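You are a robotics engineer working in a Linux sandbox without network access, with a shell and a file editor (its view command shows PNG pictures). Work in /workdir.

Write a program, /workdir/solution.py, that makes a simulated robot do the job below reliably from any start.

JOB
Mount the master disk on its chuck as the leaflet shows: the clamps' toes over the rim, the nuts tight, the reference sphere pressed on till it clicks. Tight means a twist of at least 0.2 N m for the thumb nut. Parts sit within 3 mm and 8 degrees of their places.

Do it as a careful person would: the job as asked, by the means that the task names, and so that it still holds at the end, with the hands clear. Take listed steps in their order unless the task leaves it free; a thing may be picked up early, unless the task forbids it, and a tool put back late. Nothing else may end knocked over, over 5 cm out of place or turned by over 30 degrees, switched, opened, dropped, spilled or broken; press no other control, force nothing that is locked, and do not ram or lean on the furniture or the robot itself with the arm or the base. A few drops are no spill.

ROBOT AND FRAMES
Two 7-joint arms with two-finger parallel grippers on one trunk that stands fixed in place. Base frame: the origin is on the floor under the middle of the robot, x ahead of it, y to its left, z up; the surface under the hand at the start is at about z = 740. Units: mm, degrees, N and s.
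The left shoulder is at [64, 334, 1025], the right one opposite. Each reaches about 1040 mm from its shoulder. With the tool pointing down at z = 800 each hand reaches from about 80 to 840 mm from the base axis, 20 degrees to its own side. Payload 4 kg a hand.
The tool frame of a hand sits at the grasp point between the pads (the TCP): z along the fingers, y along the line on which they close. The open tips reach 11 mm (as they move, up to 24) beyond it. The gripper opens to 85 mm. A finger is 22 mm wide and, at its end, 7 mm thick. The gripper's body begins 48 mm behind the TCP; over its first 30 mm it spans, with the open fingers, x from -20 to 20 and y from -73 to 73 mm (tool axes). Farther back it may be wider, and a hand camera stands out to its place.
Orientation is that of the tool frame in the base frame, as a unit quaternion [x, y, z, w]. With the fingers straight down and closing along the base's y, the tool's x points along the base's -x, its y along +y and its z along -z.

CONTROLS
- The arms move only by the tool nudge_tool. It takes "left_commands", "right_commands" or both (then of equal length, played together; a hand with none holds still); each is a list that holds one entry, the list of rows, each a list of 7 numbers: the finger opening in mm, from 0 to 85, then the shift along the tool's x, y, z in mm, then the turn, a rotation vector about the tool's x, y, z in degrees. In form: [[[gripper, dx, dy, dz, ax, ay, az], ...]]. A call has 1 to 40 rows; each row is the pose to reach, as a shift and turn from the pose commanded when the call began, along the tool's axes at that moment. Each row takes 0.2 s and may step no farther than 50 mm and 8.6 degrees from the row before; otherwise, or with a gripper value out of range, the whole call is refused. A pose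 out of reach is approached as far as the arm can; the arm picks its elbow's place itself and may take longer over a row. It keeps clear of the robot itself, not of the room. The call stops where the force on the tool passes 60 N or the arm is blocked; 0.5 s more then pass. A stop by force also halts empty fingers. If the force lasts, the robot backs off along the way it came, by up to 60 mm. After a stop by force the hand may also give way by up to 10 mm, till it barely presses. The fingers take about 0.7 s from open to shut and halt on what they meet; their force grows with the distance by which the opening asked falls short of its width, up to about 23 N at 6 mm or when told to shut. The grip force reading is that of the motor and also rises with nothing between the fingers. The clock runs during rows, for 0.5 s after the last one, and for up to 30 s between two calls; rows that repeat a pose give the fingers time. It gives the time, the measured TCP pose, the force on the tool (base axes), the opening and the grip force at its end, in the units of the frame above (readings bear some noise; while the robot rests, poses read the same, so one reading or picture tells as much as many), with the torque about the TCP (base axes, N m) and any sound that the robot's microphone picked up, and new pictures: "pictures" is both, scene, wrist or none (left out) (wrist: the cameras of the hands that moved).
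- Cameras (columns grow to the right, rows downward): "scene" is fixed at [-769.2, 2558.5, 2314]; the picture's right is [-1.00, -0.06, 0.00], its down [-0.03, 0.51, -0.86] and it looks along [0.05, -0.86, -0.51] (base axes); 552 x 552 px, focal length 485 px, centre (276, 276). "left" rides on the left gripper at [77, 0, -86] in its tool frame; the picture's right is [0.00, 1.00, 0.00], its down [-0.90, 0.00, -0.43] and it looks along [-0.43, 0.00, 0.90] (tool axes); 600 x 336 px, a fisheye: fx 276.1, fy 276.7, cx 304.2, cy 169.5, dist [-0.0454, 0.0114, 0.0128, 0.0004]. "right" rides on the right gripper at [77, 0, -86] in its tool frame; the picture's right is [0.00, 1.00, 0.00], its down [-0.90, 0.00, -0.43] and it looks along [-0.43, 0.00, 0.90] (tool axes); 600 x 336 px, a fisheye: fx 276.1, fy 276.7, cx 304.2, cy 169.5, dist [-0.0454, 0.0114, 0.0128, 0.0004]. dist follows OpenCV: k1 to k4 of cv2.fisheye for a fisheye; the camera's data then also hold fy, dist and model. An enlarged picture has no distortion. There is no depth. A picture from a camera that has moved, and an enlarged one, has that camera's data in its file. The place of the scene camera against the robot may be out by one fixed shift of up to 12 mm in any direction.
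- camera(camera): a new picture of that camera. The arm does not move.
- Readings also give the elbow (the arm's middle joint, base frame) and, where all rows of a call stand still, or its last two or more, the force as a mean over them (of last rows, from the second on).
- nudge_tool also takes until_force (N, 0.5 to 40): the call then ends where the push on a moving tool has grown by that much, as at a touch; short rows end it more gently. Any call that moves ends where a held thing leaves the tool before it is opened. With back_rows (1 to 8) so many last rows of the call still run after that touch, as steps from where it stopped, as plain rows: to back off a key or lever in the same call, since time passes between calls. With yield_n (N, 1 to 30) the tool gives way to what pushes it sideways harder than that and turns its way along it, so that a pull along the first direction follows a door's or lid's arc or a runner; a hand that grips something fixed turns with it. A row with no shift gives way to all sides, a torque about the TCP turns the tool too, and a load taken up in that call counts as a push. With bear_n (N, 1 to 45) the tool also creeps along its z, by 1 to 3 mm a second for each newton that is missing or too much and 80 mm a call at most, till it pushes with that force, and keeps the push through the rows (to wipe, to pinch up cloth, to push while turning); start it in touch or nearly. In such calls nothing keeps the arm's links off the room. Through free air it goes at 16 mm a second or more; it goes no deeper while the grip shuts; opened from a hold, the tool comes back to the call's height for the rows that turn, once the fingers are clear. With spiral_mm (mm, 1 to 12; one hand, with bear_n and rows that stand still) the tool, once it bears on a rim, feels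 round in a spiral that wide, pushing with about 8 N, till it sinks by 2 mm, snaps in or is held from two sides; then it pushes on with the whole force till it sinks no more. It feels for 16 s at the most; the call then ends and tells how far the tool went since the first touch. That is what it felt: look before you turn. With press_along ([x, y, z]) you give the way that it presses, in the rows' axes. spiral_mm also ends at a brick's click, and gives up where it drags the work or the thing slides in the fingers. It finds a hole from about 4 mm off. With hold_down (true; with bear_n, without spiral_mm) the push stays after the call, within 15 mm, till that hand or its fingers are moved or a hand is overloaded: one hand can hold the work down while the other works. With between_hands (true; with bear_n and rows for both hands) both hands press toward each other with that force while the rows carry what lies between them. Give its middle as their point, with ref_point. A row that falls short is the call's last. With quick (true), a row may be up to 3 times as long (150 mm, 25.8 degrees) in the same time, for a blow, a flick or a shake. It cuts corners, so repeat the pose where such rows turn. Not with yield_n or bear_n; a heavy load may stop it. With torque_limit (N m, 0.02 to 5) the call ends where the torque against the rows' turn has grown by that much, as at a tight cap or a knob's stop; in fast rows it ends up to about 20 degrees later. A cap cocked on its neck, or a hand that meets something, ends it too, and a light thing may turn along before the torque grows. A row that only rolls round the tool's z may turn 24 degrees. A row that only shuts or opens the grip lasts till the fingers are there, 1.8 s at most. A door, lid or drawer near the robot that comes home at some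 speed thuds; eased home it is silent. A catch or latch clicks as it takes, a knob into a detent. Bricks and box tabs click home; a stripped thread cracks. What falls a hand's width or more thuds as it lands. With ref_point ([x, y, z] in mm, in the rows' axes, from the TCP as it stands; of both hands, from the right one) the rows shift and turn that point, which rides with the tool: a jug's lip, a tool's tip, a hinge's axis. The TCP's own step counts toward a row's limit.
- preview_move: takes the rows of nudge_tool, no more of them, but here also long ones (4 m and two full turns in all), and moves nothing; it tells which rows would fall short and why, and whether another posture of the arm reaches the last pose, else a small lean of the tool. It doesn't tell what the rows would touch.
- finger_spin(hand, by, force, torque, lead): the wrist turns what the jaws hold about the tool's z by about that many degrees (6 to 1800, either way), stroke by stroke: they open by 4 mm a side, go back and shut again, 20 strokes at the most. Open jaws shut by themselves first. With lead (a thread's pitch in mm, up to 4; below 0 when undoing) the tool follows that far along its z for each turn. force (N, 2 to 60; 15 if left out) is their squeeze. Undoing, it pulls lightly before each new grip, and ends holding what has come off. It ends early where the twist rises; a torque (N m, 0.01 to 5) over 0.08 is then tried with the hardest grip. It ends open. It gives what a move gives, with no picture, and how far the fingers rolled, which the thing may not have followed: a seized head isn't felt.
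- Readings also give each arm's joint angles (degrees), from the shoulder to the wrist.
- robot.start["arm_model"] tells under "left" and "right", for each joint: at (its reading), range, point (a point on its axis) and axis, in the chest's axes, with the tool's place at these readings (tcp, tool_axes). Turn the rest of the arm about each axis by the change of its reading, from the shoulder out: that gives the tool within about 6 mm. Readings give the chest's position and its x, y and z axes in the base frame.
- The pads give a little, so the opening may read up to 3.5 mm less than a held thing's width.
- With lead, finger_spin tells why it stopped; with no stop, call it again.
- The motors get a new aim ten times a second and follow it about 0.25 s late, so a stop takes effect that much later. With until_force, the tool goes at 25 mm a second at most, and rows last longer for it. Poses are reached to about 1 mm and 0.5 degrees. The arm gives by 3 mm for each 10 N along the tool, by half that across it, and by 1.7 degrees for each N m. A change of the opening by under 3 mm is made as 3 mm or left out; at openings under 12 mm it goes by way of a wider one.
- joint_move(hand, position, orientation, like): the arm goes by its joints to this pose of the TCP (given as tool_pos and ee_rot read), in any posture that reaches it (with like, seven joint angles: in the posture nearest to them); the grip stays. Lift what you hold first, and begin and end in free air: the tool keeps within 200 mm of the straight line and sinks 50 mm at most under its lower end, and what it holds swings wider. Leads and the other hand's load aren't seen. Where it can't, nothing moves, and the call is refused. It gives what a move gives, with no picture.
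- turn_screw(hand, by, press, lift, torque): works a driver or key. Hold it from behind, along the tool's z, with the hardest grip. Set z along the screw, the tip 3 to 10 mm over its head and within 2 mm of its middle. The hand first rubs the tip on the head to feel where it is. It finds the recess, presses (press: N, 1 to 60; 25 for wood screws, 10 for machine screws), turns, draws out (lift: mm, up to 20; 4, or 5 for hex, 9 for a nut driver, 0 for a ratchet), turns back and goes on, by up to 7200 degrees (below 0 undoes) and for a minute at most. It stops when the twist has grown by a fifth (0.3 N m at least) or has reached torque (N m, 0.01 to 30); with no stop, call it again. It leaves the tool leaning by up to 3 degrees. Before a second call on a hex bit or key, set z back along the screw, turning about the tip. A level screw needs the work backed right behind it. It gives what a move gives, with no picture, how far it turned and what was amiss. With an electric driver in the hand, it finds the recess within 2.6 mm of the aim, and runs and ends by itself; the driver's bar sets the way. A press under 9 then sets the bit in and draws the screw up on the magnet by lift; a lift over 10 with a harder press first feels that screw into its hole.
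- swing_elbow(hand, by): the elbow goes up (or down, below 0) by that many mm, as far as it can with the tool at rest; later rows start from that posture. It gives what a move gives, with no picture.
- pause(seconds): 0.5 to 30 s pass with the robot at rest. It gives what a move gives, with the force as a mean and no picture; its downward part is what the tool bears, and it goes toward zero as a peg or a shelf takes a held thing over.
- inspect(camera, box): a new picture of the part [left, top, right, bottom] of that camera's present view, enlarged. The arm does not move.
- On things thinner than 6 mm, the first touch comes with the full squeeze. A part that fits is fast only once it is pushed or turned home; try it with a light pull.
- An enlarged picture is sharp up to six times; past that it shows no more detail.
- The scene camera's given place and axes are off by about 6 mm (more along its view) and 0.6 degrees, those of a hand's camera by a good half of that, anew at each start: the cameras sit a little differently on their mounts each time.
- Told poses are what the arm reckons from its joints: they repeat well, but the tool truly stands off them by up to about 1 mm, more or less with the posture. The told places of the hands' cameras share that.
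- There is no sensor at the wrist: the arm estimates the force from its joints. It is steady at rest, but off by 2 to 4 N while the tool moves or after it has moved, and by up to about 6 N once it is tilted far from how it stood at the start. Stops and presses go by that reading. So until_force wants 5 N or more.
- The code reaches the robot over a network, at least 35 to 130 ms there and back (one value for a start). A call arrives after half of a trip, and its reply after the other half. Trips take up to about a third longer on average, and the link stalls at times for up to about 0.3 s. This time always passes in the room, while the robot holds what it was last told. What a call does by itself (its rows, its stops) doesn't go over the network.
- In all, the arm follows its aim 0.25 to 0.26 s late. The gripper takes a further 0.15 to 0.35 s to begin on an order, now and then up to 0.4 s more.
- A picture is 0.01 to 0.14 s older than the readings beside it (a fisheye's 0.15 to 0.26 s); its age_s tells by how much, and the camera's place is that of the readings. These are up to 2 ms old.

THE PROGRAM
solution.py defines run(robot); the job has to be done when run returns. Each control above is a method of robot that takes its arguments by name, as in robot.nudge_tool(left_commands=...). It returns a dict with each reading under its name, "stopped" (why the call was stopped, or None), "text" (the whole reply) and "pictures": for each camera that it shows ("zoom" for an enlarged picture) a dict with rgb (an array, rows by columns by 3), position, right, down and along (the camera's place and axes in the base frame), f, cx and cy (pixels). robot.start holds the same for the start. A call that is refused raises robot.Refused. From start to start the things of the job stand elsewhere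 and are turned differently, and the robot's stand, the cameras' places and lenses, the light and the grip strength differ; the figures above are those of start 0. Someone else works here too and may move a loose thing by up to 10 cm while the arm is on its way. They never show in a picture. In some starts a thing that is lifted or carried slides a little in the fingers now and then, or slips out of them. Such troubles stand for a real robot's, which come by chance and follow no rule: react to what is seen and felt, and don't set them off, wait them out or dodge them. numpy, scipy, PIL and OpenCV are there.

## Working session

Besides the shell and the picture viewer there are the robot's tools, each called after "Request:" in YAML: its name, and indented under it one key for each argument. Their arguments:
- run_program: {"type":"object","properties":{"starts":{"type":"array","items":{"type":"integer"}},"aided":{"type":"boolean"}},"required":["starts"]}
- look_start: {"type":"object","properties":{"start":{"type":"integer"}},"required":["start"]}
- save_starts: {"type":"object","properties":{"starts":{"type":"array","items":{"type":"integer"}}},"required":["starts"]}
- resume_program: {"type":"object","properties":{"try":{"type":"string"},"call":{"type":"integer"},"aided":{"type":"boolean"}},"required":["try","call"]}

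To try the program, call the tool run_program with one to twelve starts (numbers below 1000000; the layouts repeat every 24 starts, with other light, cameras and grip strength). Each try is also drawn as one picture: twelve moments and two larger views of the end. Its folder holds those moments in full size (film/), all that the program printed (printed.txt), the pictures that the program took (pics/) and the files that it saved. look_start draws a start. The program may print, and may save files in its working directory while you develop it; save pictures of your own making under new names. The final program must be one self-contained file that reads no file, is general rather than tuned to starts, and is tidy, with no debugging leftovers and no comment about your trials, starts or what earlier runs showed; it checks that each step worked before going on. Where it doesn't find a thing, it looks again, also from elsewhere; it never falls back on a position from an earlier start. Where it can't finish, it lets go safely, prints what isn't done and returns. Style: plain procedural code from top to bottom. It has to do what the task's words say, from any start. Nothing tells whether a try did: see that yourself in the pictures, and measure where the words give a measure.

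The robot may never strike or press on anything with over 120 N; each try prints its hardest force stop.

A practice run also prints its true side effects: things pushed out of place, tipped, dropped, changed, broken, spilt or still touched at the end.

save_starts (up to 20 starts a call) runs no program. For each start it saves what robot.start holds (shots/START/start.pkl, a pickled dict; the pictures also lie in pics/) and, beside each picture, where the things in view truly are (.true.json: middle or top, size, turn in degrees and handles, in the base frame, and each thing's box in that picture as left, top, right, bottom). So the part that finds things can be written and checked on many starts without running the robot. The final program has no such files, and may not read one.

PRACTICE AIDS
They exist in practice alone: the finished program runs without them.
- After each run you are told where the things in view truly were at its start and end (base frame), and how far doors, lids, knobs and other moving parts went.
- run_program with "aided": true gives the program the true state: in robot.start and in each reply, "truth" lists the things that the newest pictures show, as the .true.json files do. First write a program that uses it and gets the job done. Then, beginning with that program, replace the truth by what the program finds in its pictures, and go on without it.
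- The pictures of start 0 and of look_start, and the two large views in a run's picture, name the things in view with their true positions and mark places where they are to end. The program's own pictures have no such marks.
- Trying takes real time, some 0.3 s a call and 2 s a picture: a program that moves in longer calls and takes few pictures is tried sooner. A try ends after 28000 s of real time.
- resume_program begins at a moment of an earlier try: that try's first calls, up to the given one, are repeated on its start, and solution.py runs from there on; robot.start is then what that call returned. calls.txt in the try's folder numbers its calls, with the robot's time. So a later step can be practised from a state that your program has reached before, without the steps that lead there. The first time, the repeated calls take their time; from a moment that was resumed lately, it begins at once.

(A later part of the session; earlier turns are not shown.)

View /workdir/pics/m0.png

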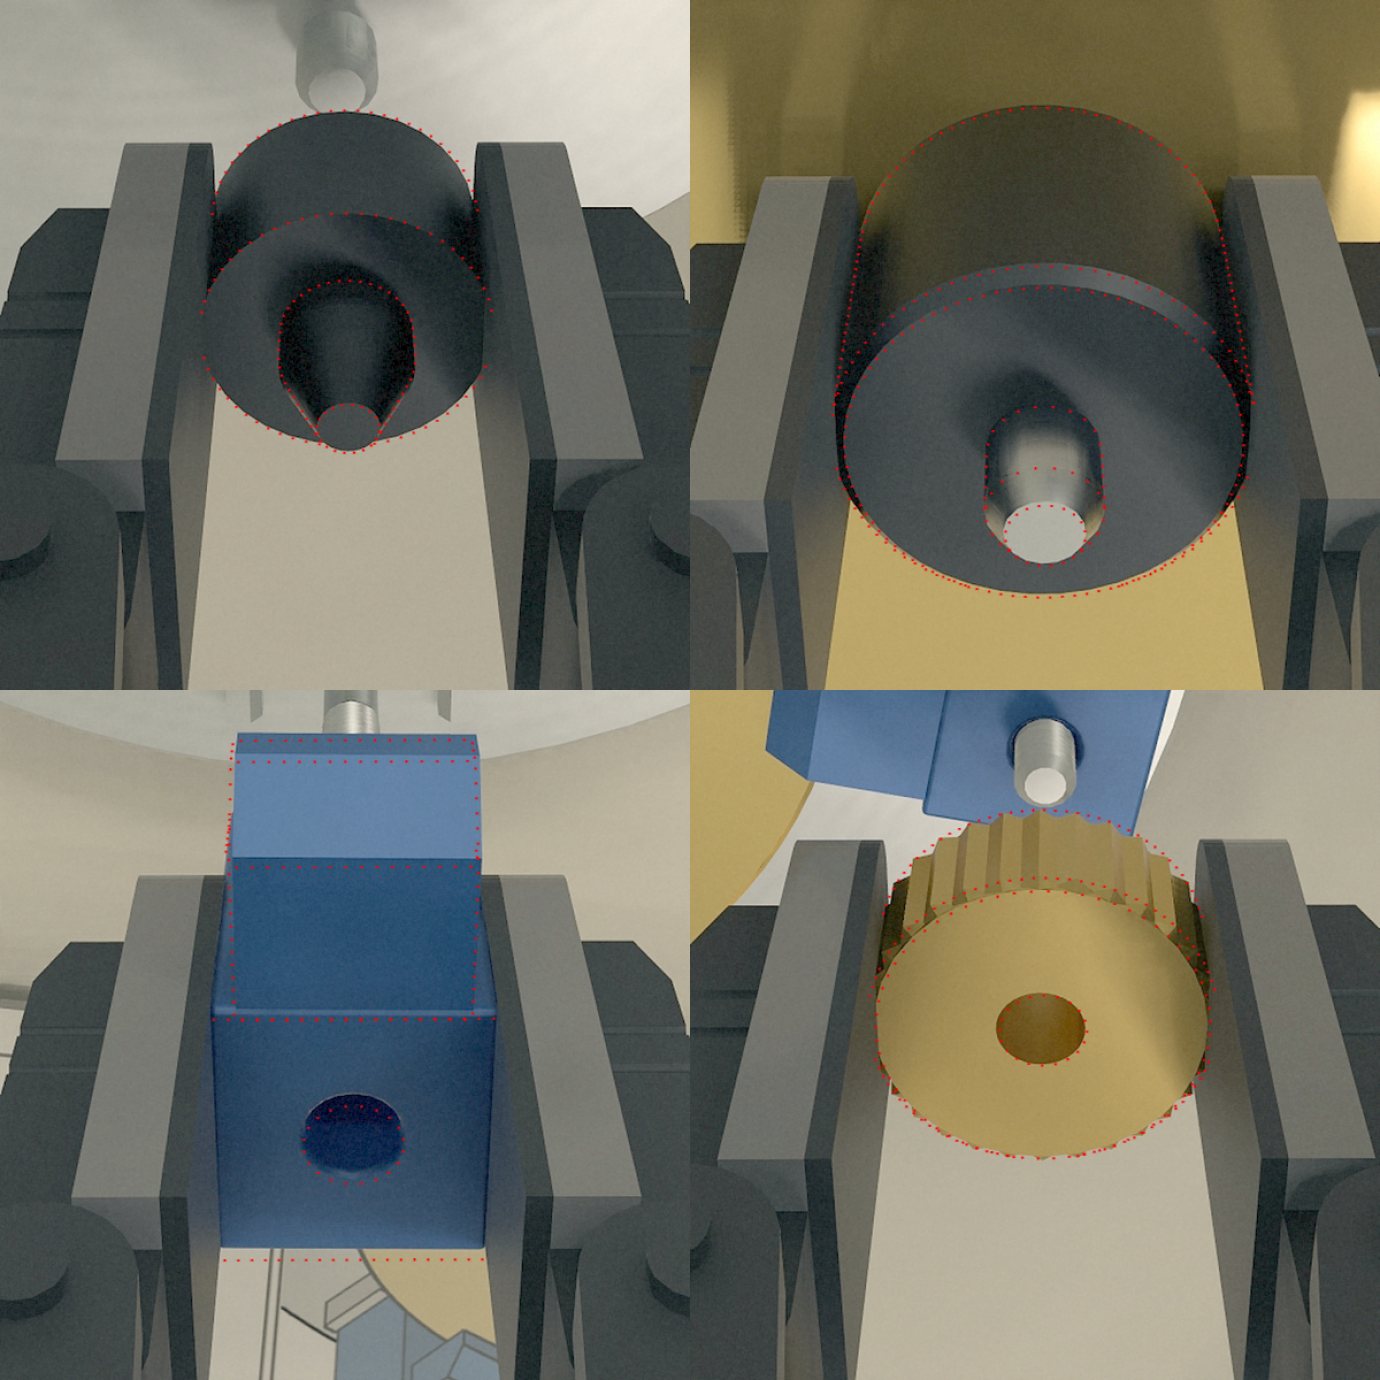

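```bash
cd /workdir; ls; ls src dev runs; wc -l src/*.py
```

```text
dev
ex1.py
lib0.py
montage.py
pics
runs
shots
solution.py
src
start0
summ.py
summ.txt
dev:
c1.py
c2.py
c3.py
c4.py
c5.py
c6.py
c7.py
c8.py
cal.pkl
cal0.pkl
core.py
g1.py
h1.py
lay.py
m1.py
m2.py
m3.py
m4.py
m5.py
m6.py
m7.py
m8.py
ov.py
pf.py
s1.py
s2.py
s3.py
s4.py
viz.py

runs:
002_start1
004_start0
005_start0
006_start0
007_start0
008_start0
009_start1
009_start3
009_start5
010_start1
011_start0
011_start10
011_start11
011_start12
011_start2
011_start3
011_start4
011_start5
011_start6
011_start7
011_start8
011_start9
012_start1
013_start1
014_start1
015_start0
015_start1
015_start4

src:
a_models.py
b_vision.py
c_arm.py
d_survey.py
e_pick.py
f_mount.py
t_dev.py
t_hand.py
t_run1.py
t_survey.py
  198 src/a_models.py
  137 src/b_vision.py
  129 src/c_arm.py
  188 src/d_survey.py
  151 src/e_pick.py
   78 src/f_mount.py
   51 src/t_dev.py
   23 src/t_hand.py
   16 src/t_run1.py
   24 src/t_survey.py
  995 total
```

```bash
cd /workdir; cat src/a_models.py src/b_vision.py
```

```text
"""Mounts the master disk on its chuck in the leaflet's order: three rests on the pins, the disk on
the rests, three toe clamps on the studs, three thumb nuts, and the reference sphere on the hub.

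The right hand does the work. Parts are found by their colour in a survey of the bench, and measured
by fitting the edges of their shapes to enlarged pictures. Poses are 4 x 4 matrices in the base
frame; a part's origin is the middle of its bore at its foot. Units: mm, degrees, N.
"""
from functools import lru_cache

import cv2
import numpy as np
from scipy.spatial import ConvexHull, KDTree
from scipy.spatial.transform import Rotation

BENCH = 740.0                            # nominal height of the bench
SHOULDER = np.array([64.0, -334.0])
AREA = (250, 930, -860, -50)             # x and y limits of the search
CELL = 2.0                               # side of a cell of the survey maps
CLEAR = 74.0                             # height over the bench at which things pass over each other
WORK_BOX = [164, 20, 444, 300]           # the part of the hand's picture that holds grip and goal
TIGHT = 0.32                             # twist for the nuts, N m
inv = np.linalg.inv


class Setback(Exception):
    """A step didn't work."""


# ---------------------------------------------------------------- geometry

def frame(xyz=(0, 0, 0), turn=(0, 0, 0)):
    pose = np.eye(4)
    pose[:3, :3] = Rotation.from_rotvec(turn, degrees=True).as_matrix()
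    pose[:3, 3] = xyz
    return pose


def spin(angle):
    return frame(turn=(0, 0, angle))


def apply(pose, points):
    return np.asarray(points, float) @ pose[:3, :3].T + pose[:3, 3]


def turn_of(pose):
    return Rotation.from_matrix(pose[:3, :3]).as_rotvec(degrees=True)


def heading(vector):
    return np.degrees(np.arctan2(vector[1], vector[0]))


def lean(pose):
    """Angle between a pose's z axis and the vertical."""
    return np.degrees(np.arccos(np.clip(pose[2, 2], -1, 1)))


def at(pose, xyz):
    """The same orientation at another place."""
    out = pose.copy()
    out[:3, 3] = xyz
    return out


def raised(pose, by):
    return frame((0, 0, by)) @ pose


def downward(xyz, yaw, pitch=0.0):
    """Tool pose with the fingers down. At yaw 0 the camera is on the robot's side; a positive pitch
    lowers the camera's side."""
    return frame(xyz, (0, 0, yaw)) @ frame(turn=(0, 180 - pitch, 0))


# ---------------------------------------------------------------- shapes

def ring(radius, z, n=32):
    a = np.arange(n) * 2 * np.pi / n
    radius *= 1 + (np.pi / n) ** 2 / 3
    return np.c_[radius * np.cos(a), radius * np.sin(a), np.full(n, float(z))]


def turned(*profile, n=32):
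    return np.vstack([ring(radius, z, n) for radius, z in profile])


def prism(section, half_width):
    return np.array([(x, y, z) for x, z in section for y in (-half_width, half_width)], float)


def block(xs, ys, zs):
    return np.array([(x, y, z) for x in xs for y in ys for z in zs], float)


def shape(solids, marks=(), step=1.0):
    """A shape made of convex solids (their corner points) and of flat outlines that are dark inside.
    Each edge sample holds: point, direction, both faces' normals, is a crease, is a mark, weight."""
    samples, planes = [], []

    def add_edge(a, b, normal_1, normal_2, crease, mark):
        length = np.linalg.norm(b - a)
        count = max(1, round(length / step))
        for t in (np.arange(count) + 0.5) / count:
            samples.append([*(a + t * (b - a)), *((b - a) / length), *normal_1, *normal_2,
                            crease, mark, min(1, length / count / step)])

    for corners in solids:
        hull = ConvexHull(corners)
        planes.append(np.unique(hull.equations.round(5), axis=0))
        normals = hull.equations[:, :3]
        for i, (facet, neighbours) in enumerate(zip(hull.simplices, hull.neighbors)):
            for k, j in enumerate(neighbours):
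                cosine = normals[i] @ normals[j]
                if j > i and cosine < 0.99999:
                    add_edge(*corners[np.delete(facet, k)], normals[i], normals[j], cosine < 0.85, False)
    for outline in marks:
        for a, b in zip(outline, np.roll(outline, -1, 0)):
            add_edge(a, b, (0, 0, 1), (0, 0, 1), True, True)
    return {"edges": np.array(samples), "planes": planes, "solids": solids, "corners": np.vstack(solids)}


PINS = [spin(60 + 120 * k) @ frame((65.5, 0, 15)) for k in range(3)]
STUDS = [spin(120 * k) @ frame((81, 0, 15)) for k in range(3)]


def plate_shape():
    solids = [turned((100, 0), (99.1, 15), n=64)]
    rail = ((10.4, 0), (10.4, 2.5), (11.7, 5), (14.4, 5), (14.4, 0))
    for pin, stud in zip(PINS, STUDS):
        solids.append(apply(pin, turned((3.95, 0), (3.95, 7.5), (2.65, 9), n=16)))
        solids.append(apply(stud, turned((2.95, 0), (2.95, 34), (1.95, 35), n=16)))
        for side in (1, -1):
            solids.append(apply(stud, [(x, side * y, z) for x in (-9, 9) for y, z in rail]))
    grooves = [ring(r + 0.55 * side, 15.3, 60)[::side] for r in (19.95, 39.9) for side in (1, -1)]
    return shape(solids, grooves, step=1.5)


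def finger_tips_shape():
    """The ends of the open fingers in the tool frame: only their outline as the hand's camera sees it."""
    corner = [(6 + 5 * np.cos(a), 7.2 + 5 * np.sin(a)) for a in np.radians(np.linspace(0, 90, 5))] + [(11, -12)]
    tips = shape([np.array([(flip * x, side * y, z) for x, z in corner for flip in (1, -1) for y in (42.75, 49.35)])
                  for side in (1, -1)], step=0.7)
    x, y, z = tips["edges"][:, :3].T
    return dict(tips, edges=tips["edges"][(z > -11.9) & ((x < 3) | (z > 7.3)) & ((x < 8.5) | (abs(y) > 42.8))])


def ball(radius, z):
    return turned(*[(radius * np.cos(a), z + radius * np.sin(a)) for a in np.radians(range(-80, 81, 16))], n=20)


SHAPES = {
    "fingers": finger_tips_shape(),
    "leaflet": shape([prism([(0, 0), (1, 0), (141, 265), (142, 265)], 210)], step=6),
    "plate": plate_shape(),
    "rest": shape([turned((11, 0), (11, 14)), turned((5, 14), (5, 17), (2.2, 24), n=20)]),
    "disk": shape([turned((60, 0), (60, 4.3), (59.3, 5), n=64), turned((15, 5), (15, 26), (14, 27)),
                   turned((4, 27), (4, 33), (2.65, 35), n=20)]),
    "clamp": shape([prism([(-10.9, 0), (10.9, 0), (10.9, 26.8), (-10.9, 26.8)], 9.93),
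                    prism([(-10.9, 19), (-28, 19), (-28, 22), (-23, 26.9), (-10.9, 26.9)], 8)],
                   [ring(3.55, 26.9, 20)]),
    "nut": shape([turned((13.1, 5), (13.1, 14.3), (12.45, 15)), turned((8, 0), (8, 5), n=24)],
                 [ring(3.28, 15, 20)]),
    "sphere": shape([turned((11, 0), (11, 14), (4, 19)), turned((4, 19), (4, 30), n=20), ball(8, 30)]),
}

# For each part: width in the grip, height of the finger tips over its foot, and how far over its seat
# its foot meets the pin, stud or cones.
PARTS = {
    "rest": {"width": 22, "tips": 3.0, "entry": 9},
    "disk": {"width": 30, "tips": 8.5, "entry": 10},
    "clamp": {"width": 20, "tips": 8.5, "entry": 35},
    "nut": {"width": 26, "tips": 4.0, "entry": 8},
    "sphere": {"width": 22, "tips": 3.0, "entry": 8},
}
# The sphere as it lies on the bench, with the ball toward x.
ON_SIDE = frame((-6.5, 0, 13.26), (0, 100, 0))


def finger_reach(gap):
    """How far the finger tips stand out beyond the TCP."""
    return 24.3 - 13.3 * (gap / 85) ** 2


@lru_cache
def fingers_shape(gap):
    tip, y = finger_reach(gap), gap / 2
    pad = block((-11.5, 11.5), (y - 0.3, y + 7.3), (tip - 38, tip + 1))
    back = block((-10, 10), (y + 7, y + 13), (tip - 45, tip - 6))
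    links = np.vstack([block((-14, 14), (y, y + 31), (tip - 41,)), block((-20, 20), (8, 71), (-75, -95))])
    return shape([solid * (1, side, 1) for solid in (pad, back, links) for side in (1, -1)], step=50)


HAND = shape([block((-20, 20), (-43, 43), (-100, -48)), turned((38, -98), (38, -300), n=12),
              block((-56, -20), (-18, 18), (-127, -82)), block((30, 82), (-48, 48), (-177, -128)),
              prism([(38, -125), (38, -112), (65, -88), (87, -78), (103, -110), (80, -125)], 17)], step=50)


# ---------------------------------------------------------------- measuring in pictures
# A view is a picture's data, with "tool" (the tool's pose), "eye" (the camera's pose) and "covers"
# (shapes and poses of what hides other things in it).

def project(view, points):
    x, y, z = np.moveaxis((points - view["eye"][:3, 3]) @ view["eye"][:3, :3], -1, 0)
    if view.get("model") == "fisheye":
        r = np.hypot(x, y)
        angle = np.arctan2(r, z)
        scale = angle * np.polyval([*view["dist"][::-1], 1], angle ** 2) / np.maximum(r, 1e-9)
    else:
        scale = 1 / np.maximum(z, 1e-3)
    return np.stack([view["cx"] + view["f"] * x * scale,
                     view["cy"] + view.get("fy", view["f"]) * y * scale], -1) - 0.5


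def sample(image, pixels):
    pixels = np.clip(pixels, -9, 9999).astype(np.float32)
    return cv2.remap(image, pixels[..., 0], pixels[..., 1], cv2.INTER_LINEAR, borderMode=cv2.BORDER_REPLICATE)


def hidden(points, eye, thing):
    """Which points the thing's solids hide from the eye (all in the thing's frame)."""
    out = np.zeros(len(points), bool)
    for planes in thing["planes"]:
        start = points @ planes[:, :3].T + planes[:, 3] + 0.12
        slope = (eye - points) @ planes[:, :3].T
        t = -start / np.where(abs(slope) < 1e-9, 1e-9, slope)
        out |= np.where(slope < 0, t, 0).max(1).clip(0) < np.where(slope >= 0, t, 1).min(1).clip(None, 1)
    return out


def visible_edges(view, kind, pose, covers=()):
    """The edge samples that show in the view, with their pixels and their normals in the picture."""
    edges, eye = SHAPES[kind]["edges"], view["eye"][:3, 3]
    own_eye = apply(inv(pose), eye)
    front_1 = ((own_eye - edges[:, :3]) * edges[:, 6:9]).sum(1) > 0
    front_2 = ((own_eye - edges[:, :3]) * edges[:, 9:12]).sum(1) > 0
    edges = edges[(front_1 != front_2) | (front_1 & (edges[:, 12] > 0))]
    pixels = project(view, apply(pose, edges[:, :3]))
    edges = edges[((pixels > 5) & (pixels < np.array(view["rgb"].shape[1::-1]) - 6)).all(1)]
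    for thing, place in [(SHAPES[kind], pose), *view["covers"], *covers]:
        edges = edges[~hidden(apply(inv(place) @ pose, edges[:, :3]), apply(inv(place), eye), thing)]
    pixels = project(view, apply(pose, edges[:, :3]))
    along = project(view, apply(pose, edges[:, :3] + 0.1 * edges[:, 3:6])) - pixels
    along /= np.linalg.norm(along, axis=1, keepdims=True) + 1e-12
    return edges, pixels, np.c_[-along[:, 1], along[:, 0]]


def tones(view, blur):
    """The picture blurred, on a scale on which dark and bright edges count alike."""
    key = ("tones", blur)
    if key not in view:
        rgb = view["rgb"].astype(np.float32)
        view[key] = np.sqrt(cv2.GaussianBlur(rgb * (130 / max(np.percentile(rgb, 70), 40)), (0, 0), blur) + 8)
    return view[key]


def match_edges(view, kind, pose, reach, covers=()):
    """Seeks the picture's edge across each visible edge sample, within reach pixels.
    Gives the samples' points, the pixels found, the normals, the weights and the weights' possible sum."""
    edges, pixels, normals = visible_edges(view, kind, pose, covers)
    if len(edges) == 0:
        return edges[:, :3], pixels, normals, np.zeros(0), 0.0
    steps = np.arange(-reach - 2, reach + 2.01, 0.5)
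    across = pixels[:, None] + steps[:, None] * normals[:, None]
    along = normals[:, None, ::-1] * (-1, 1)
    profile = np.mean([sample(tones(view, 0.8), across + k * along) for k in range(-2, 3)], 0)
    slope = profile[:, 4:] - profile[:, :-4]
    strength = np.where(edges[:, 13:14] > 0, 1.7 * slope.mean(2).clip(0), np.linalg.norm(slope, axis=2))
    peaks = (strength[:, 1:-1] >= strength[:, :-2]) & (strength[:, 1:-1] > strength[:, 2:])
    best = (peaks * np.sqrt(strength[:, 1:-1]) * np.exp(-0.5 * (steps[3:-3] / reach) ** 2)).argmax(1)
    before, top, after = (strength[np.arange(len(best)), best + k] for k in range(3))
    offset = steps[best + 3] + 0.25 * ((before - after) / np.minimum(before - 2 * top + after, -1e-9)).clip(-1, 1)
    weights = peaks.any(1) * edges[:, 14] * ((top - 0.2) / 0.5).clip(0, 1)
    return edges[:, :3], pixels + offset[:, None] * normals, normals, weights, edges[:, 14].sum()


def misfit(view, pose, matches):
    points, pixels, normals = matches[:3]
    return ((project(view, apply(pose, points)) - pixels) * normals).sum(1)


def adjust(errors, weights, x, spread, scale):
    """Robust least squares on errors(x), with a prior of the given spread about x = 0."""
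    error = errors(x)
    slopes = np.array([(errors(x + 1e-3 * e) - error) / 1e-3 for e in np.eye(len(x))]).T
    prior, step = np.diag(1 / np.square(spread)), np.zeros(len(x))
    for _ in range(5):
        left = error + slopes @ step
        w = weights / (1 + (left / scale) ** 2) ** 2 / (4 * scale) ** 2
        step -= np.linalg.solve(slopes.T @ (slopes * w[:, None]) + prior, slopes.T @ (w * left) + prior @ (x + step))
    return x + step


def refine(view, kind, guess, spread, covers=(), axes=np.eye(3), reaches=(8, 5, 3, 2, 2)):
    """Fits a shape's pose to the view. spread tells how far it may shift along and turn about the axes.
    Gives the pose and its support: the share of its visible edges that the picture bears out."""
    def pose(x):
        return at(frame(turn=axes @ x[3:]) @ guess, guess[:3, 3] + axes @ x[:3])

    x = np.zeros(6)
    for reach in reaches:
        matches = match_edges(view, kind, pose(x), reach, covers)
        if matches[4] < 20:
            return guess, 0.0
        x = adjust(lambda y: misfit(view, pose(y), matches), matches[3], x, spread, 0.35 * reach)
    return pose(x), float(matches[3] @ (abs(misfit(view, pose(x), matches)) < 1.2) / matches[4])


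def search(view, kind, guesses, span, step, covers=(), axes=np.eye(3)):
    """Slides each guessed pose along the first two axes; gives each one's best place, the best first."""
    grid = np.arange(-span, span + 0.01, step)
    shifts = np.array([(a, b, 0) for a in grid for b in grid]) @ axes.T
    pixel = np.linalg.norm(guesses[0][:3, 3] - view["eye"][:3, 3]) / view["f"]
    blur = round(max(1.0, 0.45 * step / pixel), 1)
    dy, dx = np.gradient(tones(view, blur) * (2.5 * blur), axis=(0, 1))
    tensor = np.dstack([(dx * dx).sum(2), (dy * dy).sum(2), 2 * (dx * dy).sum(2)])
    tensor /= (tensor[..., 0] + tensor[..., 1] + 1.0)[..., None]
    found = []
    for guess in guesses:
        edges, _, normals = visible_edges(view, kind, guess, covers)
        if len(edges) < 10:
            continue
        some = slice(None, None, 1 + len(edges) // 500)
        (nx, ny), weights = normals[some].T, edges[some, 14]
        t = sample(tensor, project(view, apply(guess, edges[some, :3]) + shifts[:, None]))
        scores = ((t[..., 0] - t[..., 1]) * (nx * nx - ny * ny) + 2 * t[..., 2] * nx * ny) @ weights
        found.append((scores.max() / np.sqrt(weights.sum() * len(weights)), frame(shifts[scores.argmax()]) @ guess))
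    return [pose for _, pose in sorted(found, key=lambda entry: -entry[0])]


def best_fit(view, kind, guesses, spread, **options):
    fits = [refine(view, kind, guess, spread, **options) for guess in guesses]
    return max(fits, key=lambda fit: fit[1], default=(None, 0.0))
```

```bash
cd /workdir; cat src/c_arm.py src/d_survey.py
```

```text
# ---------------------------------------------------------------- the arm
# The state s holds the robot, its last reply, the camera's mount and what is known of the parts.

def call(s, control, **arguments):
    s["reply"] = getattr(s["robot"], control)(**arguments)
    return s["reply"]


def tool_pose(s, hand="right"):
    reply = s["reply"]
    return frame(reply[hand + "_tool_pos"], Rotation.from_quat(reply[hand + "_ee_rot"]).as_rotvec(degrees=True))


def opening(s):
    return s["reply"]["right_finger_gap"]


def bearing(point):
    return heading(np.asarray(point)[:2] - SHOULDER)


def yaw_of(pose, near=None):
    """A tool pose's yaw, counted on through the wrist's range: within half a turn of the middle of that."""
    near = bearing(pose[:3, 3]) + 175 if near is None else near
    return near + (heading(pose[:3, 1]) - 90 - near + 180) % 360 - 180


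def present_yaw(s):
    pose = tool_pose(s)
    return yaw_of(pose, bearing(pose[:3, 3]) + 180 + s["reply"]["right_joint angles"][6])


def move(s, goal, step=35.0, yaw=None, **options):
    """Moves the tool in a straight line, in rows of at most step mm. Without a yaw it turns the short way.
    Gives the reason of a stop, or None."""
    start, yaw_0 = tool_pose(s), present_yaw(s)
    yaw_1 = yaw_of(goal, yaw_0 if yaw is None else yaw)
    shift = goal[:3, 3] - start[:3, 3]
    tilt = turn_of(inv(spin(-yaw_0) @ start) @ spin(-yaw_1) @ goal)
    count = int(np.ceil(max(1, np.linalg.norm(shift) / step, (abs(yaw_1 - yaw_0) + np.linalg.norm(tilt)) / 7.5)))
    path = [at(spin(t * (yaw_1 - yaw_0)) @ start @ frame(turn=t * tilt), start[:3, 3] + t * shift)
            for t in np.arange(count + 1) / count]
    per_call = 20 if abs(yaw_1 - yaw_0) > 150 else 40
    for first in range(0, count, per_call):
        steps = [inv(path[first]) @ pose for pose in path[first + 1:first + 1 + per_call]]
        rows = [[s["gap"], *pose[:3, 3].tolist(), *turn_of(pose).tolist()] for pose in steps]
        stopped = call(s, "nudge_tool", right_commands=[rows], **options)["stopped"]
        if stopped:
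            return stopped
    return None


def go(s, goal, **options):
    """A move through free air, which has to arrive."""
    stopped = move(s, goal, **options)
    off = inv(goal) @ tool_pose(s)
    if not stopped and (np.linalg.norm(off[:3, 3]) > 3 or np.linalg.norm(turn_of(off)) > 2):
        stopped = move(s, goal)
        off = inv(goal) @ tool_pose(s)
    if stopped or np.linalg.norm(off[:3, 3]) > 6 or np.linalg.norm(turn_of(off)) > 4:
        raise Setback(f"a move didn't arrive: {stopped or 'out of reach'}")


def settle(s, goal):
    """Goes to a pose, and corrects what friction in the joints leaves of the move. Small moves overshoot."""
    go(s, goal, step=10)
    for _ in range(2):
        pose = tool_pose(s)
        if np.linalg.norm((goal - pose)[:2, 3]) > 0.5:
            go(s, at(goal, 0.6 * pose[:3, 3] + 0.4 * goal[:3, 3]))


def set_gap(s, gap):
    s["gap"] = float(gap)
    call(s, "nudge_tool", right_commands=[[[s["gap"], 0, 0, 0, 0, 0, 0]] * 3])


def lowest_point(s, pose):
    """Height of the lowest point of the fingers and what they hold, with the tool at this pose."""
    reach = finger_reach(opening(s))
    heights = apply(pose, [(-11, 0, reach), (11, 0, reach)])[:, 2]
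    if s["held"]:
        heights = np.r_[heights, apply(pose @ s["grip"], SHAPES[s["held"]]["corners"])[:, 2]]
    return heights.min()


def above(s, pose):
    """The pose, lifted till the tool passes over everything on the bench."""
    return raised(pose, max(0, s["bench"] + CLEAR - lowest_point(s, pose)))


def rise(s):
    pose = tool_pose(s)
    if above(s, pose)[2, 3] > pose[2, 3] + 3:
        go(s, above(s, pose), step=12)


def travel(s, goal):
    """Goes to a pose over the things on the bench. Near the leaflet the hand only moves straight in
    and out, and the wrist turns at a distance from it."""
    rise(s)
    start, end, yaw = tool_pose(s), above(s, goal), yaw_of(goal)
    limit = np.inf if s["leaflet"] is None else s["leaflet"][0, 3] - 30
    if np.linalg.norm((end - start)[:2, 3]) > 25 or abs(yaw - present_yaw(s)) > 10:
        if start[0, 3] > limit:
            go(s, at(start, (limit, *start[1:3, 3])))
        if end[0, 3] > limit:
            go(s, at(end, (limit, *end[1:3, 3])), yaw=yaw)
    go(s, end, yaw=yaw)
    if end[2, 3] > goal[2, 3]:
        go(s, goal, step=15)


def look(s, box=WORK_BOX):
    """A view from the resting hand: enlarged, or the whole picture without a box."""
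    call(s, "pause", seconds=0.5)
    robot, tool = s["robot"], tool_pose(s)
    picture = robot.inspect(camera="right", box=box)["pictures"]["zoom"] if box else \
        robot.camera(camera="right")["pictures"]["right"]
    return dict(picture, tool=tool, eye=tool @ s["mount"], covers=[(fingers_shape(round(opening(s))), tool)])


def viewpoint(s, point, distance, yaw, pitch=0.0):
    """Tool pose that has the point in the upper part of the picture, clear of the fingers."""
    pose = downward((0, 0, 0), yaw, pitch)
    eye = pose @ s["mount"] @ frame(turn=(13, 0, 0))
    return at(pose, point - distance * eye[:3, 2] - eye[:3, 3])


# ---------------------------------------------------------------- finding the things

def survey(s, shift=0.0):
    """Takes whole pictures of the bench from six places."""
    set_gap(s, 85)
    s["survey"] = []
    for x, y, pitch in ((390, -600, 0), (540, -600, 5), (660, -600, 18),
                        (660, -330, 18), (540, -330, 5), (410, -330, 0)):
        place = (x, y + shift, BENCH + 310)
        travel(s, downward(place, bearing(place) + 20, pitch))
        s["survey"].append(look(s, None))


def colours(view):
    """How much each pixel has each part's colour, and how much it differs from the bare bench (0 to 1)."""
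    rgb = cv2.GaussianBlur(view["rgb"].astype(np.float32), (0, 0), 0.8)
    height, width = rgb.shape[:2]
    bench = np.median(rgb[:height // 2, width // 5:-width // 5], (0, 1))
    logs = np.log(rgb / bench + 0.1)
    red, blue, light = logs[..., 0] - logs[..., 1], logs[..., 2] - logs[..., 1], logs.max(2)
    glare = ((rgb[..., :2].min(2) - 235) / 10).clip(0, 1)
    gold = np.maximum(((-blue - 0.12) / 0.2).clip(0, 1) * ((0.6 - red) / 0.2).clip(0, 1), glare)
    maps = {"plate": ((blue - red - 0.02) / 0.08).clip(0, 1) * ((light + 0.6) / 0.2).clip(0, 1),
            "rest": ((-light - 0.25) / 0.35).clip(0, 1) * ((0.9 - abs(blue - red)) / 0.3).clip(0, 1),
            "disk": gold, "nut": gold,
            "clamp": ((blue - red - 0.55) / 0.35).clip(0, 1),
            "sphere": ((red - 0.3) / 0.3).clip(0, 1)}
    rough = np.linalg.norm(np.gradient(logs, axis=(0, 1)), axis=0).max(2)
    maps["clutter"] = np.max([*maps.values(), ((rough - 0.04) / 0.06).clip(0, 1)], 0)
    return {name: values.astype(np.float32) for name, values in maps.items()}


def cells():
    """The bench points that the maps' cells stand for."""
    return np.stack(np.meshgrid(np.arange(AREA[0], AREA[1], CELL), np.arange(AREA[2], AREA[3], CELL), indexing="ij"), -1)


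def bench_maps(s, height):
    """Maps of the colours in a level plane. A cell counts only as far as all pictures agree on it,
    which leaves out the drawings on the leaflet."""
    points = np.dstack([cells(), np.full(cells().shape[:2], height)])
    maps, seen = {}, 0
    for view in s["survey"]:
        view["eye"] = view["tool"] @ s["mount"]
        pixels = project(view, points)
        shown = (pixels[..., 1] > 1) & (pixels[..., 1] < view["cy"] + 20) & \
            (np.linalg.norm(pixels - (view["cx"], view["cy"]), axis=2) < 0.98 * view["f"])
        seen = seen + shown
        for name, values in colours(view).items():
            maps[name] = np.minimum(maps.get(name, 1), np.where(shown, sample(values, pixels), 1))
    return {name: (values * (seen >= 2)).astype(np.float32) for name, values in maps.items()}


def candidates(s, kind):
    """Places where the survey shows a free-standing blot of the part's colour and size, the likeliest first."""
    def mean_over(values, inner, outer):
        radius = np.hypot(*np.mgrid[-outer:outer + 1:CELL, -outer:outer + 1:CELL])
        kernel = ((radius >= inner) & (radius <= outer)).astype(np.float32)
        return cv2.filter2D(values, -1, kernel / kernel.sum(), borderType=cv2.BORDER_CONSTANT)

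    core, halo = {"plate": (96, 110), "disk": (58, 66), "clamp": (10, 26), "nut": (10, 20)}.get(kind, (8, 18))
    around = s["maps"]["clutter" if kind == "rest" else kind]
    fill = mean_over(s["maps"][kind], 0, core) - mean_over(around, halo, halo + 10)
    grid, places = cells(), []
    while fill.max() > 0.25 and len(places) < 6:
        places.append(grid[np.unravel_index(fill.argmax(), fill.shape)])
        fill[np.linalg.norm(grid - places[-1], axis=2) < halo + 6] = 0
    return places


def wipe(s, where):
    for values in s["maps"].values():
        values[where] = 0


def map_loose_things(s):
    """Makes the maps of what lies on the bench, without the plate and the leaflet."""
    s["maps"] = bench_maps(s, s["bench"] + 10)
    wipe(s, np.linalg.norm(cells() - s["plate"][:2, 3], axis=2) < 108)
    if s["leaflet"] is not None:
        x, y = np.moveaxis((cells() - s["leaflet"][:2, 3]) @ s["leaflet"][:2, :2], -1, 0)
        wipe(s, (x > -8) & (abs(y) < 215))


def find_leaflet(s):
    """The pose of the leaflet, which leans back behind the plate, or None."""
    x, y = s["plate"][:2, 3]
    guesses = [frame((x + dx, y + dy, s["bench"])) for dx in (140, 220) for dy in range(-240, 241, 80)]
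    fits = []
    for view in s["survey"][2:4]:
        view["eye"] = view["tool"] @ s["mount"]
        fits.append(best_fit(view, "leaflet", search(view, "leaflet", guesses, 42, 3)[:4], (8, 8, 0.1, 0.1, 0.3, 3)))
    pose, support = max(fits, key=lambda fit: fit[1])
    return pose if support > 0.55 else None


def fit_plate(s, view, centre, covers=()):
    """The plate's pose from a rough centre, in any of its three like turns, and its support."""
    guesses = [frame((*centre, s["bench"] + dz)) for dz in range(-16, 17, 4)]
    round_fit, _ = best_fit(view, "plate", search(view, "plate", guesses, 30, 2.5, covers)[:2],
                            (9, 9, 9, 0.5, 0.5, 0.01), covers=covers, reaches=(10, 6, 4, 2))
    if round_fit is None:
        return None, 0.0
    turns = search(view, "plate", [round_fit @ spin(a) for a in np.arange(0, 120, 1.5)], 0, 1.5, covers)
    return best_fit(view, "plate", turns[:2], (3, 3, 3, 0.5, 0.5, 2), covers=covers, reaches=(4, 3, 2, 2))


def match_fingers(view):
    """The edges of the open fingers in a view, or None where they don't stand out."""
    view, axes = dict(view, covers=[]), view["eye"][:3, :3]
    guesses = [frame(depth * axes[:, 2]) @ view["tool"] for depth in range(-18, 19, 3)]
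    pose, support = best_fit(view, "fingers", search(view, "fingers", guesses, 15, 0.8, axes=axes)[:3],
                             (4, 4, 4, 0.3, 0.3, 0.3))
    return match_edges(view, "fingers", pose, 2) if support > 0.8 else None


def calibrate(s, centre):
    """Looks at the plate from all round, and solves for its pose and the camera's true mount, from
    the plate and the finger tips together. Gives False where there is no plate."""
    sights, fingers = [], []
    for turn, distance, pitch in ((25, 240, 20), (115, 280, 0), (205, 240, 0), (295, 250, 0)):
        point = np.r_[centre, BENCH + 15]
        travel(s, viewpoint(s, point, distance, bearing(point) + turn, pitch))
        view = look(s, [154, 0, 454, 290])
        pose, support = fit_plate(s, view, centre)
        if support > 0.6:
            sights.append((view, pose, match_edges(view, "plate", pose, 2)))
            centre = pose[:2, 3]
        elif not sights:
            return False
        matches = match_fingers(view)
        if matches:
            fingers.append((view, matches))
    if len(sights) < 3 or not fingers:
        return False
    first = frame((*centre, BENCH), (0, 0, heading(sights[0][1][:3, 0])))
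    likes = [spin(120 * round(heading((inv(first) @ pose)[:3, 0]) / 120)) for _, pose, _ in sights]

    def unpack(x):
        mount, *arm_errors = [frame(part[:3], part[3:]) for part in x[4:].reshape(-1, 6)]
        return frame(x[:3]) @ first @ spin(x[3]), mount @ s["mount"], arm_errors

    def errors(x):
        plate, mount, arm_errors = unpack(x)
        return np.concatenate([misfit(dict(view, eye=view["tool"] @ off @ mount), plate @ like, matches)
                               for (view, _, matches), like, off in zip(sights, likes, arm_errors)] +
                              [misfit(dict(view, eye=mount), np.eye(4), matches) for view, matches in fingers])

    spread = np.r_[9, 9, 9, 3, 5, 5, 5, 0.6, 0.6, 0.6, np.tile([0.25] * 3 + [0.08] * 3, len(sights))]
    x, weights = np.zeros(len(spread)), np.concatenate([entry[-1][3] for entry in sights + fingers])
    for scale in (30, 10, 3, 1, 0.6, 0.6):
        x = adjust(errors, weights, x, spread, scale)
    if np.median(abs(errors(x))) > 0.7:
        return False
    s["plate"], s["mount"], _ = unpack(x)
    s["bench"] = s["plate"][2, 3]
    return True


def begin(robot):
    """The state at the start, with the camera's mount as it is told."""
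    s = {"robot": robot, "reply": robot.start, "gap": 85.0, "bench": BENCH, "plate": None, "leaflet": None,
         "held": None, "grip": None, "mounted": []}
    told = robot.start["pictures"]["right"]
    axes = Rotation.from_matrix(np.c_[told["right"], told["down"], told["along"]])
    s["mount"] = inv(tool_pose(s)) @ frame(told["position"], axes.as_rotvec(degrees=True))
    return s


def park_left_hand(s):
    pose = tool_pose(s, "left")
    shift = apply(inv(pose), (420, 260, BENCH + 330))
    rows = [[85.0, *(shift * k / 12).tolist(), 0, 0, 0] for k in range(1, 13)]
    call(s, "nudge_tool", left_commands=[rows])


def find_plate(s):
    for shift in (0, 60):
        survey(s, shift)
        s["maps"] = bench_maps(s, BENCH + 15)
        for centre in candidates(s, "plate")[:3]:
            if calibrate(s, centre):
                s["leaflet"] = find_leaflet(s)
                map_loose_things(s)
                return
    raise Setback("the chuck plate isn't to be seen")
```

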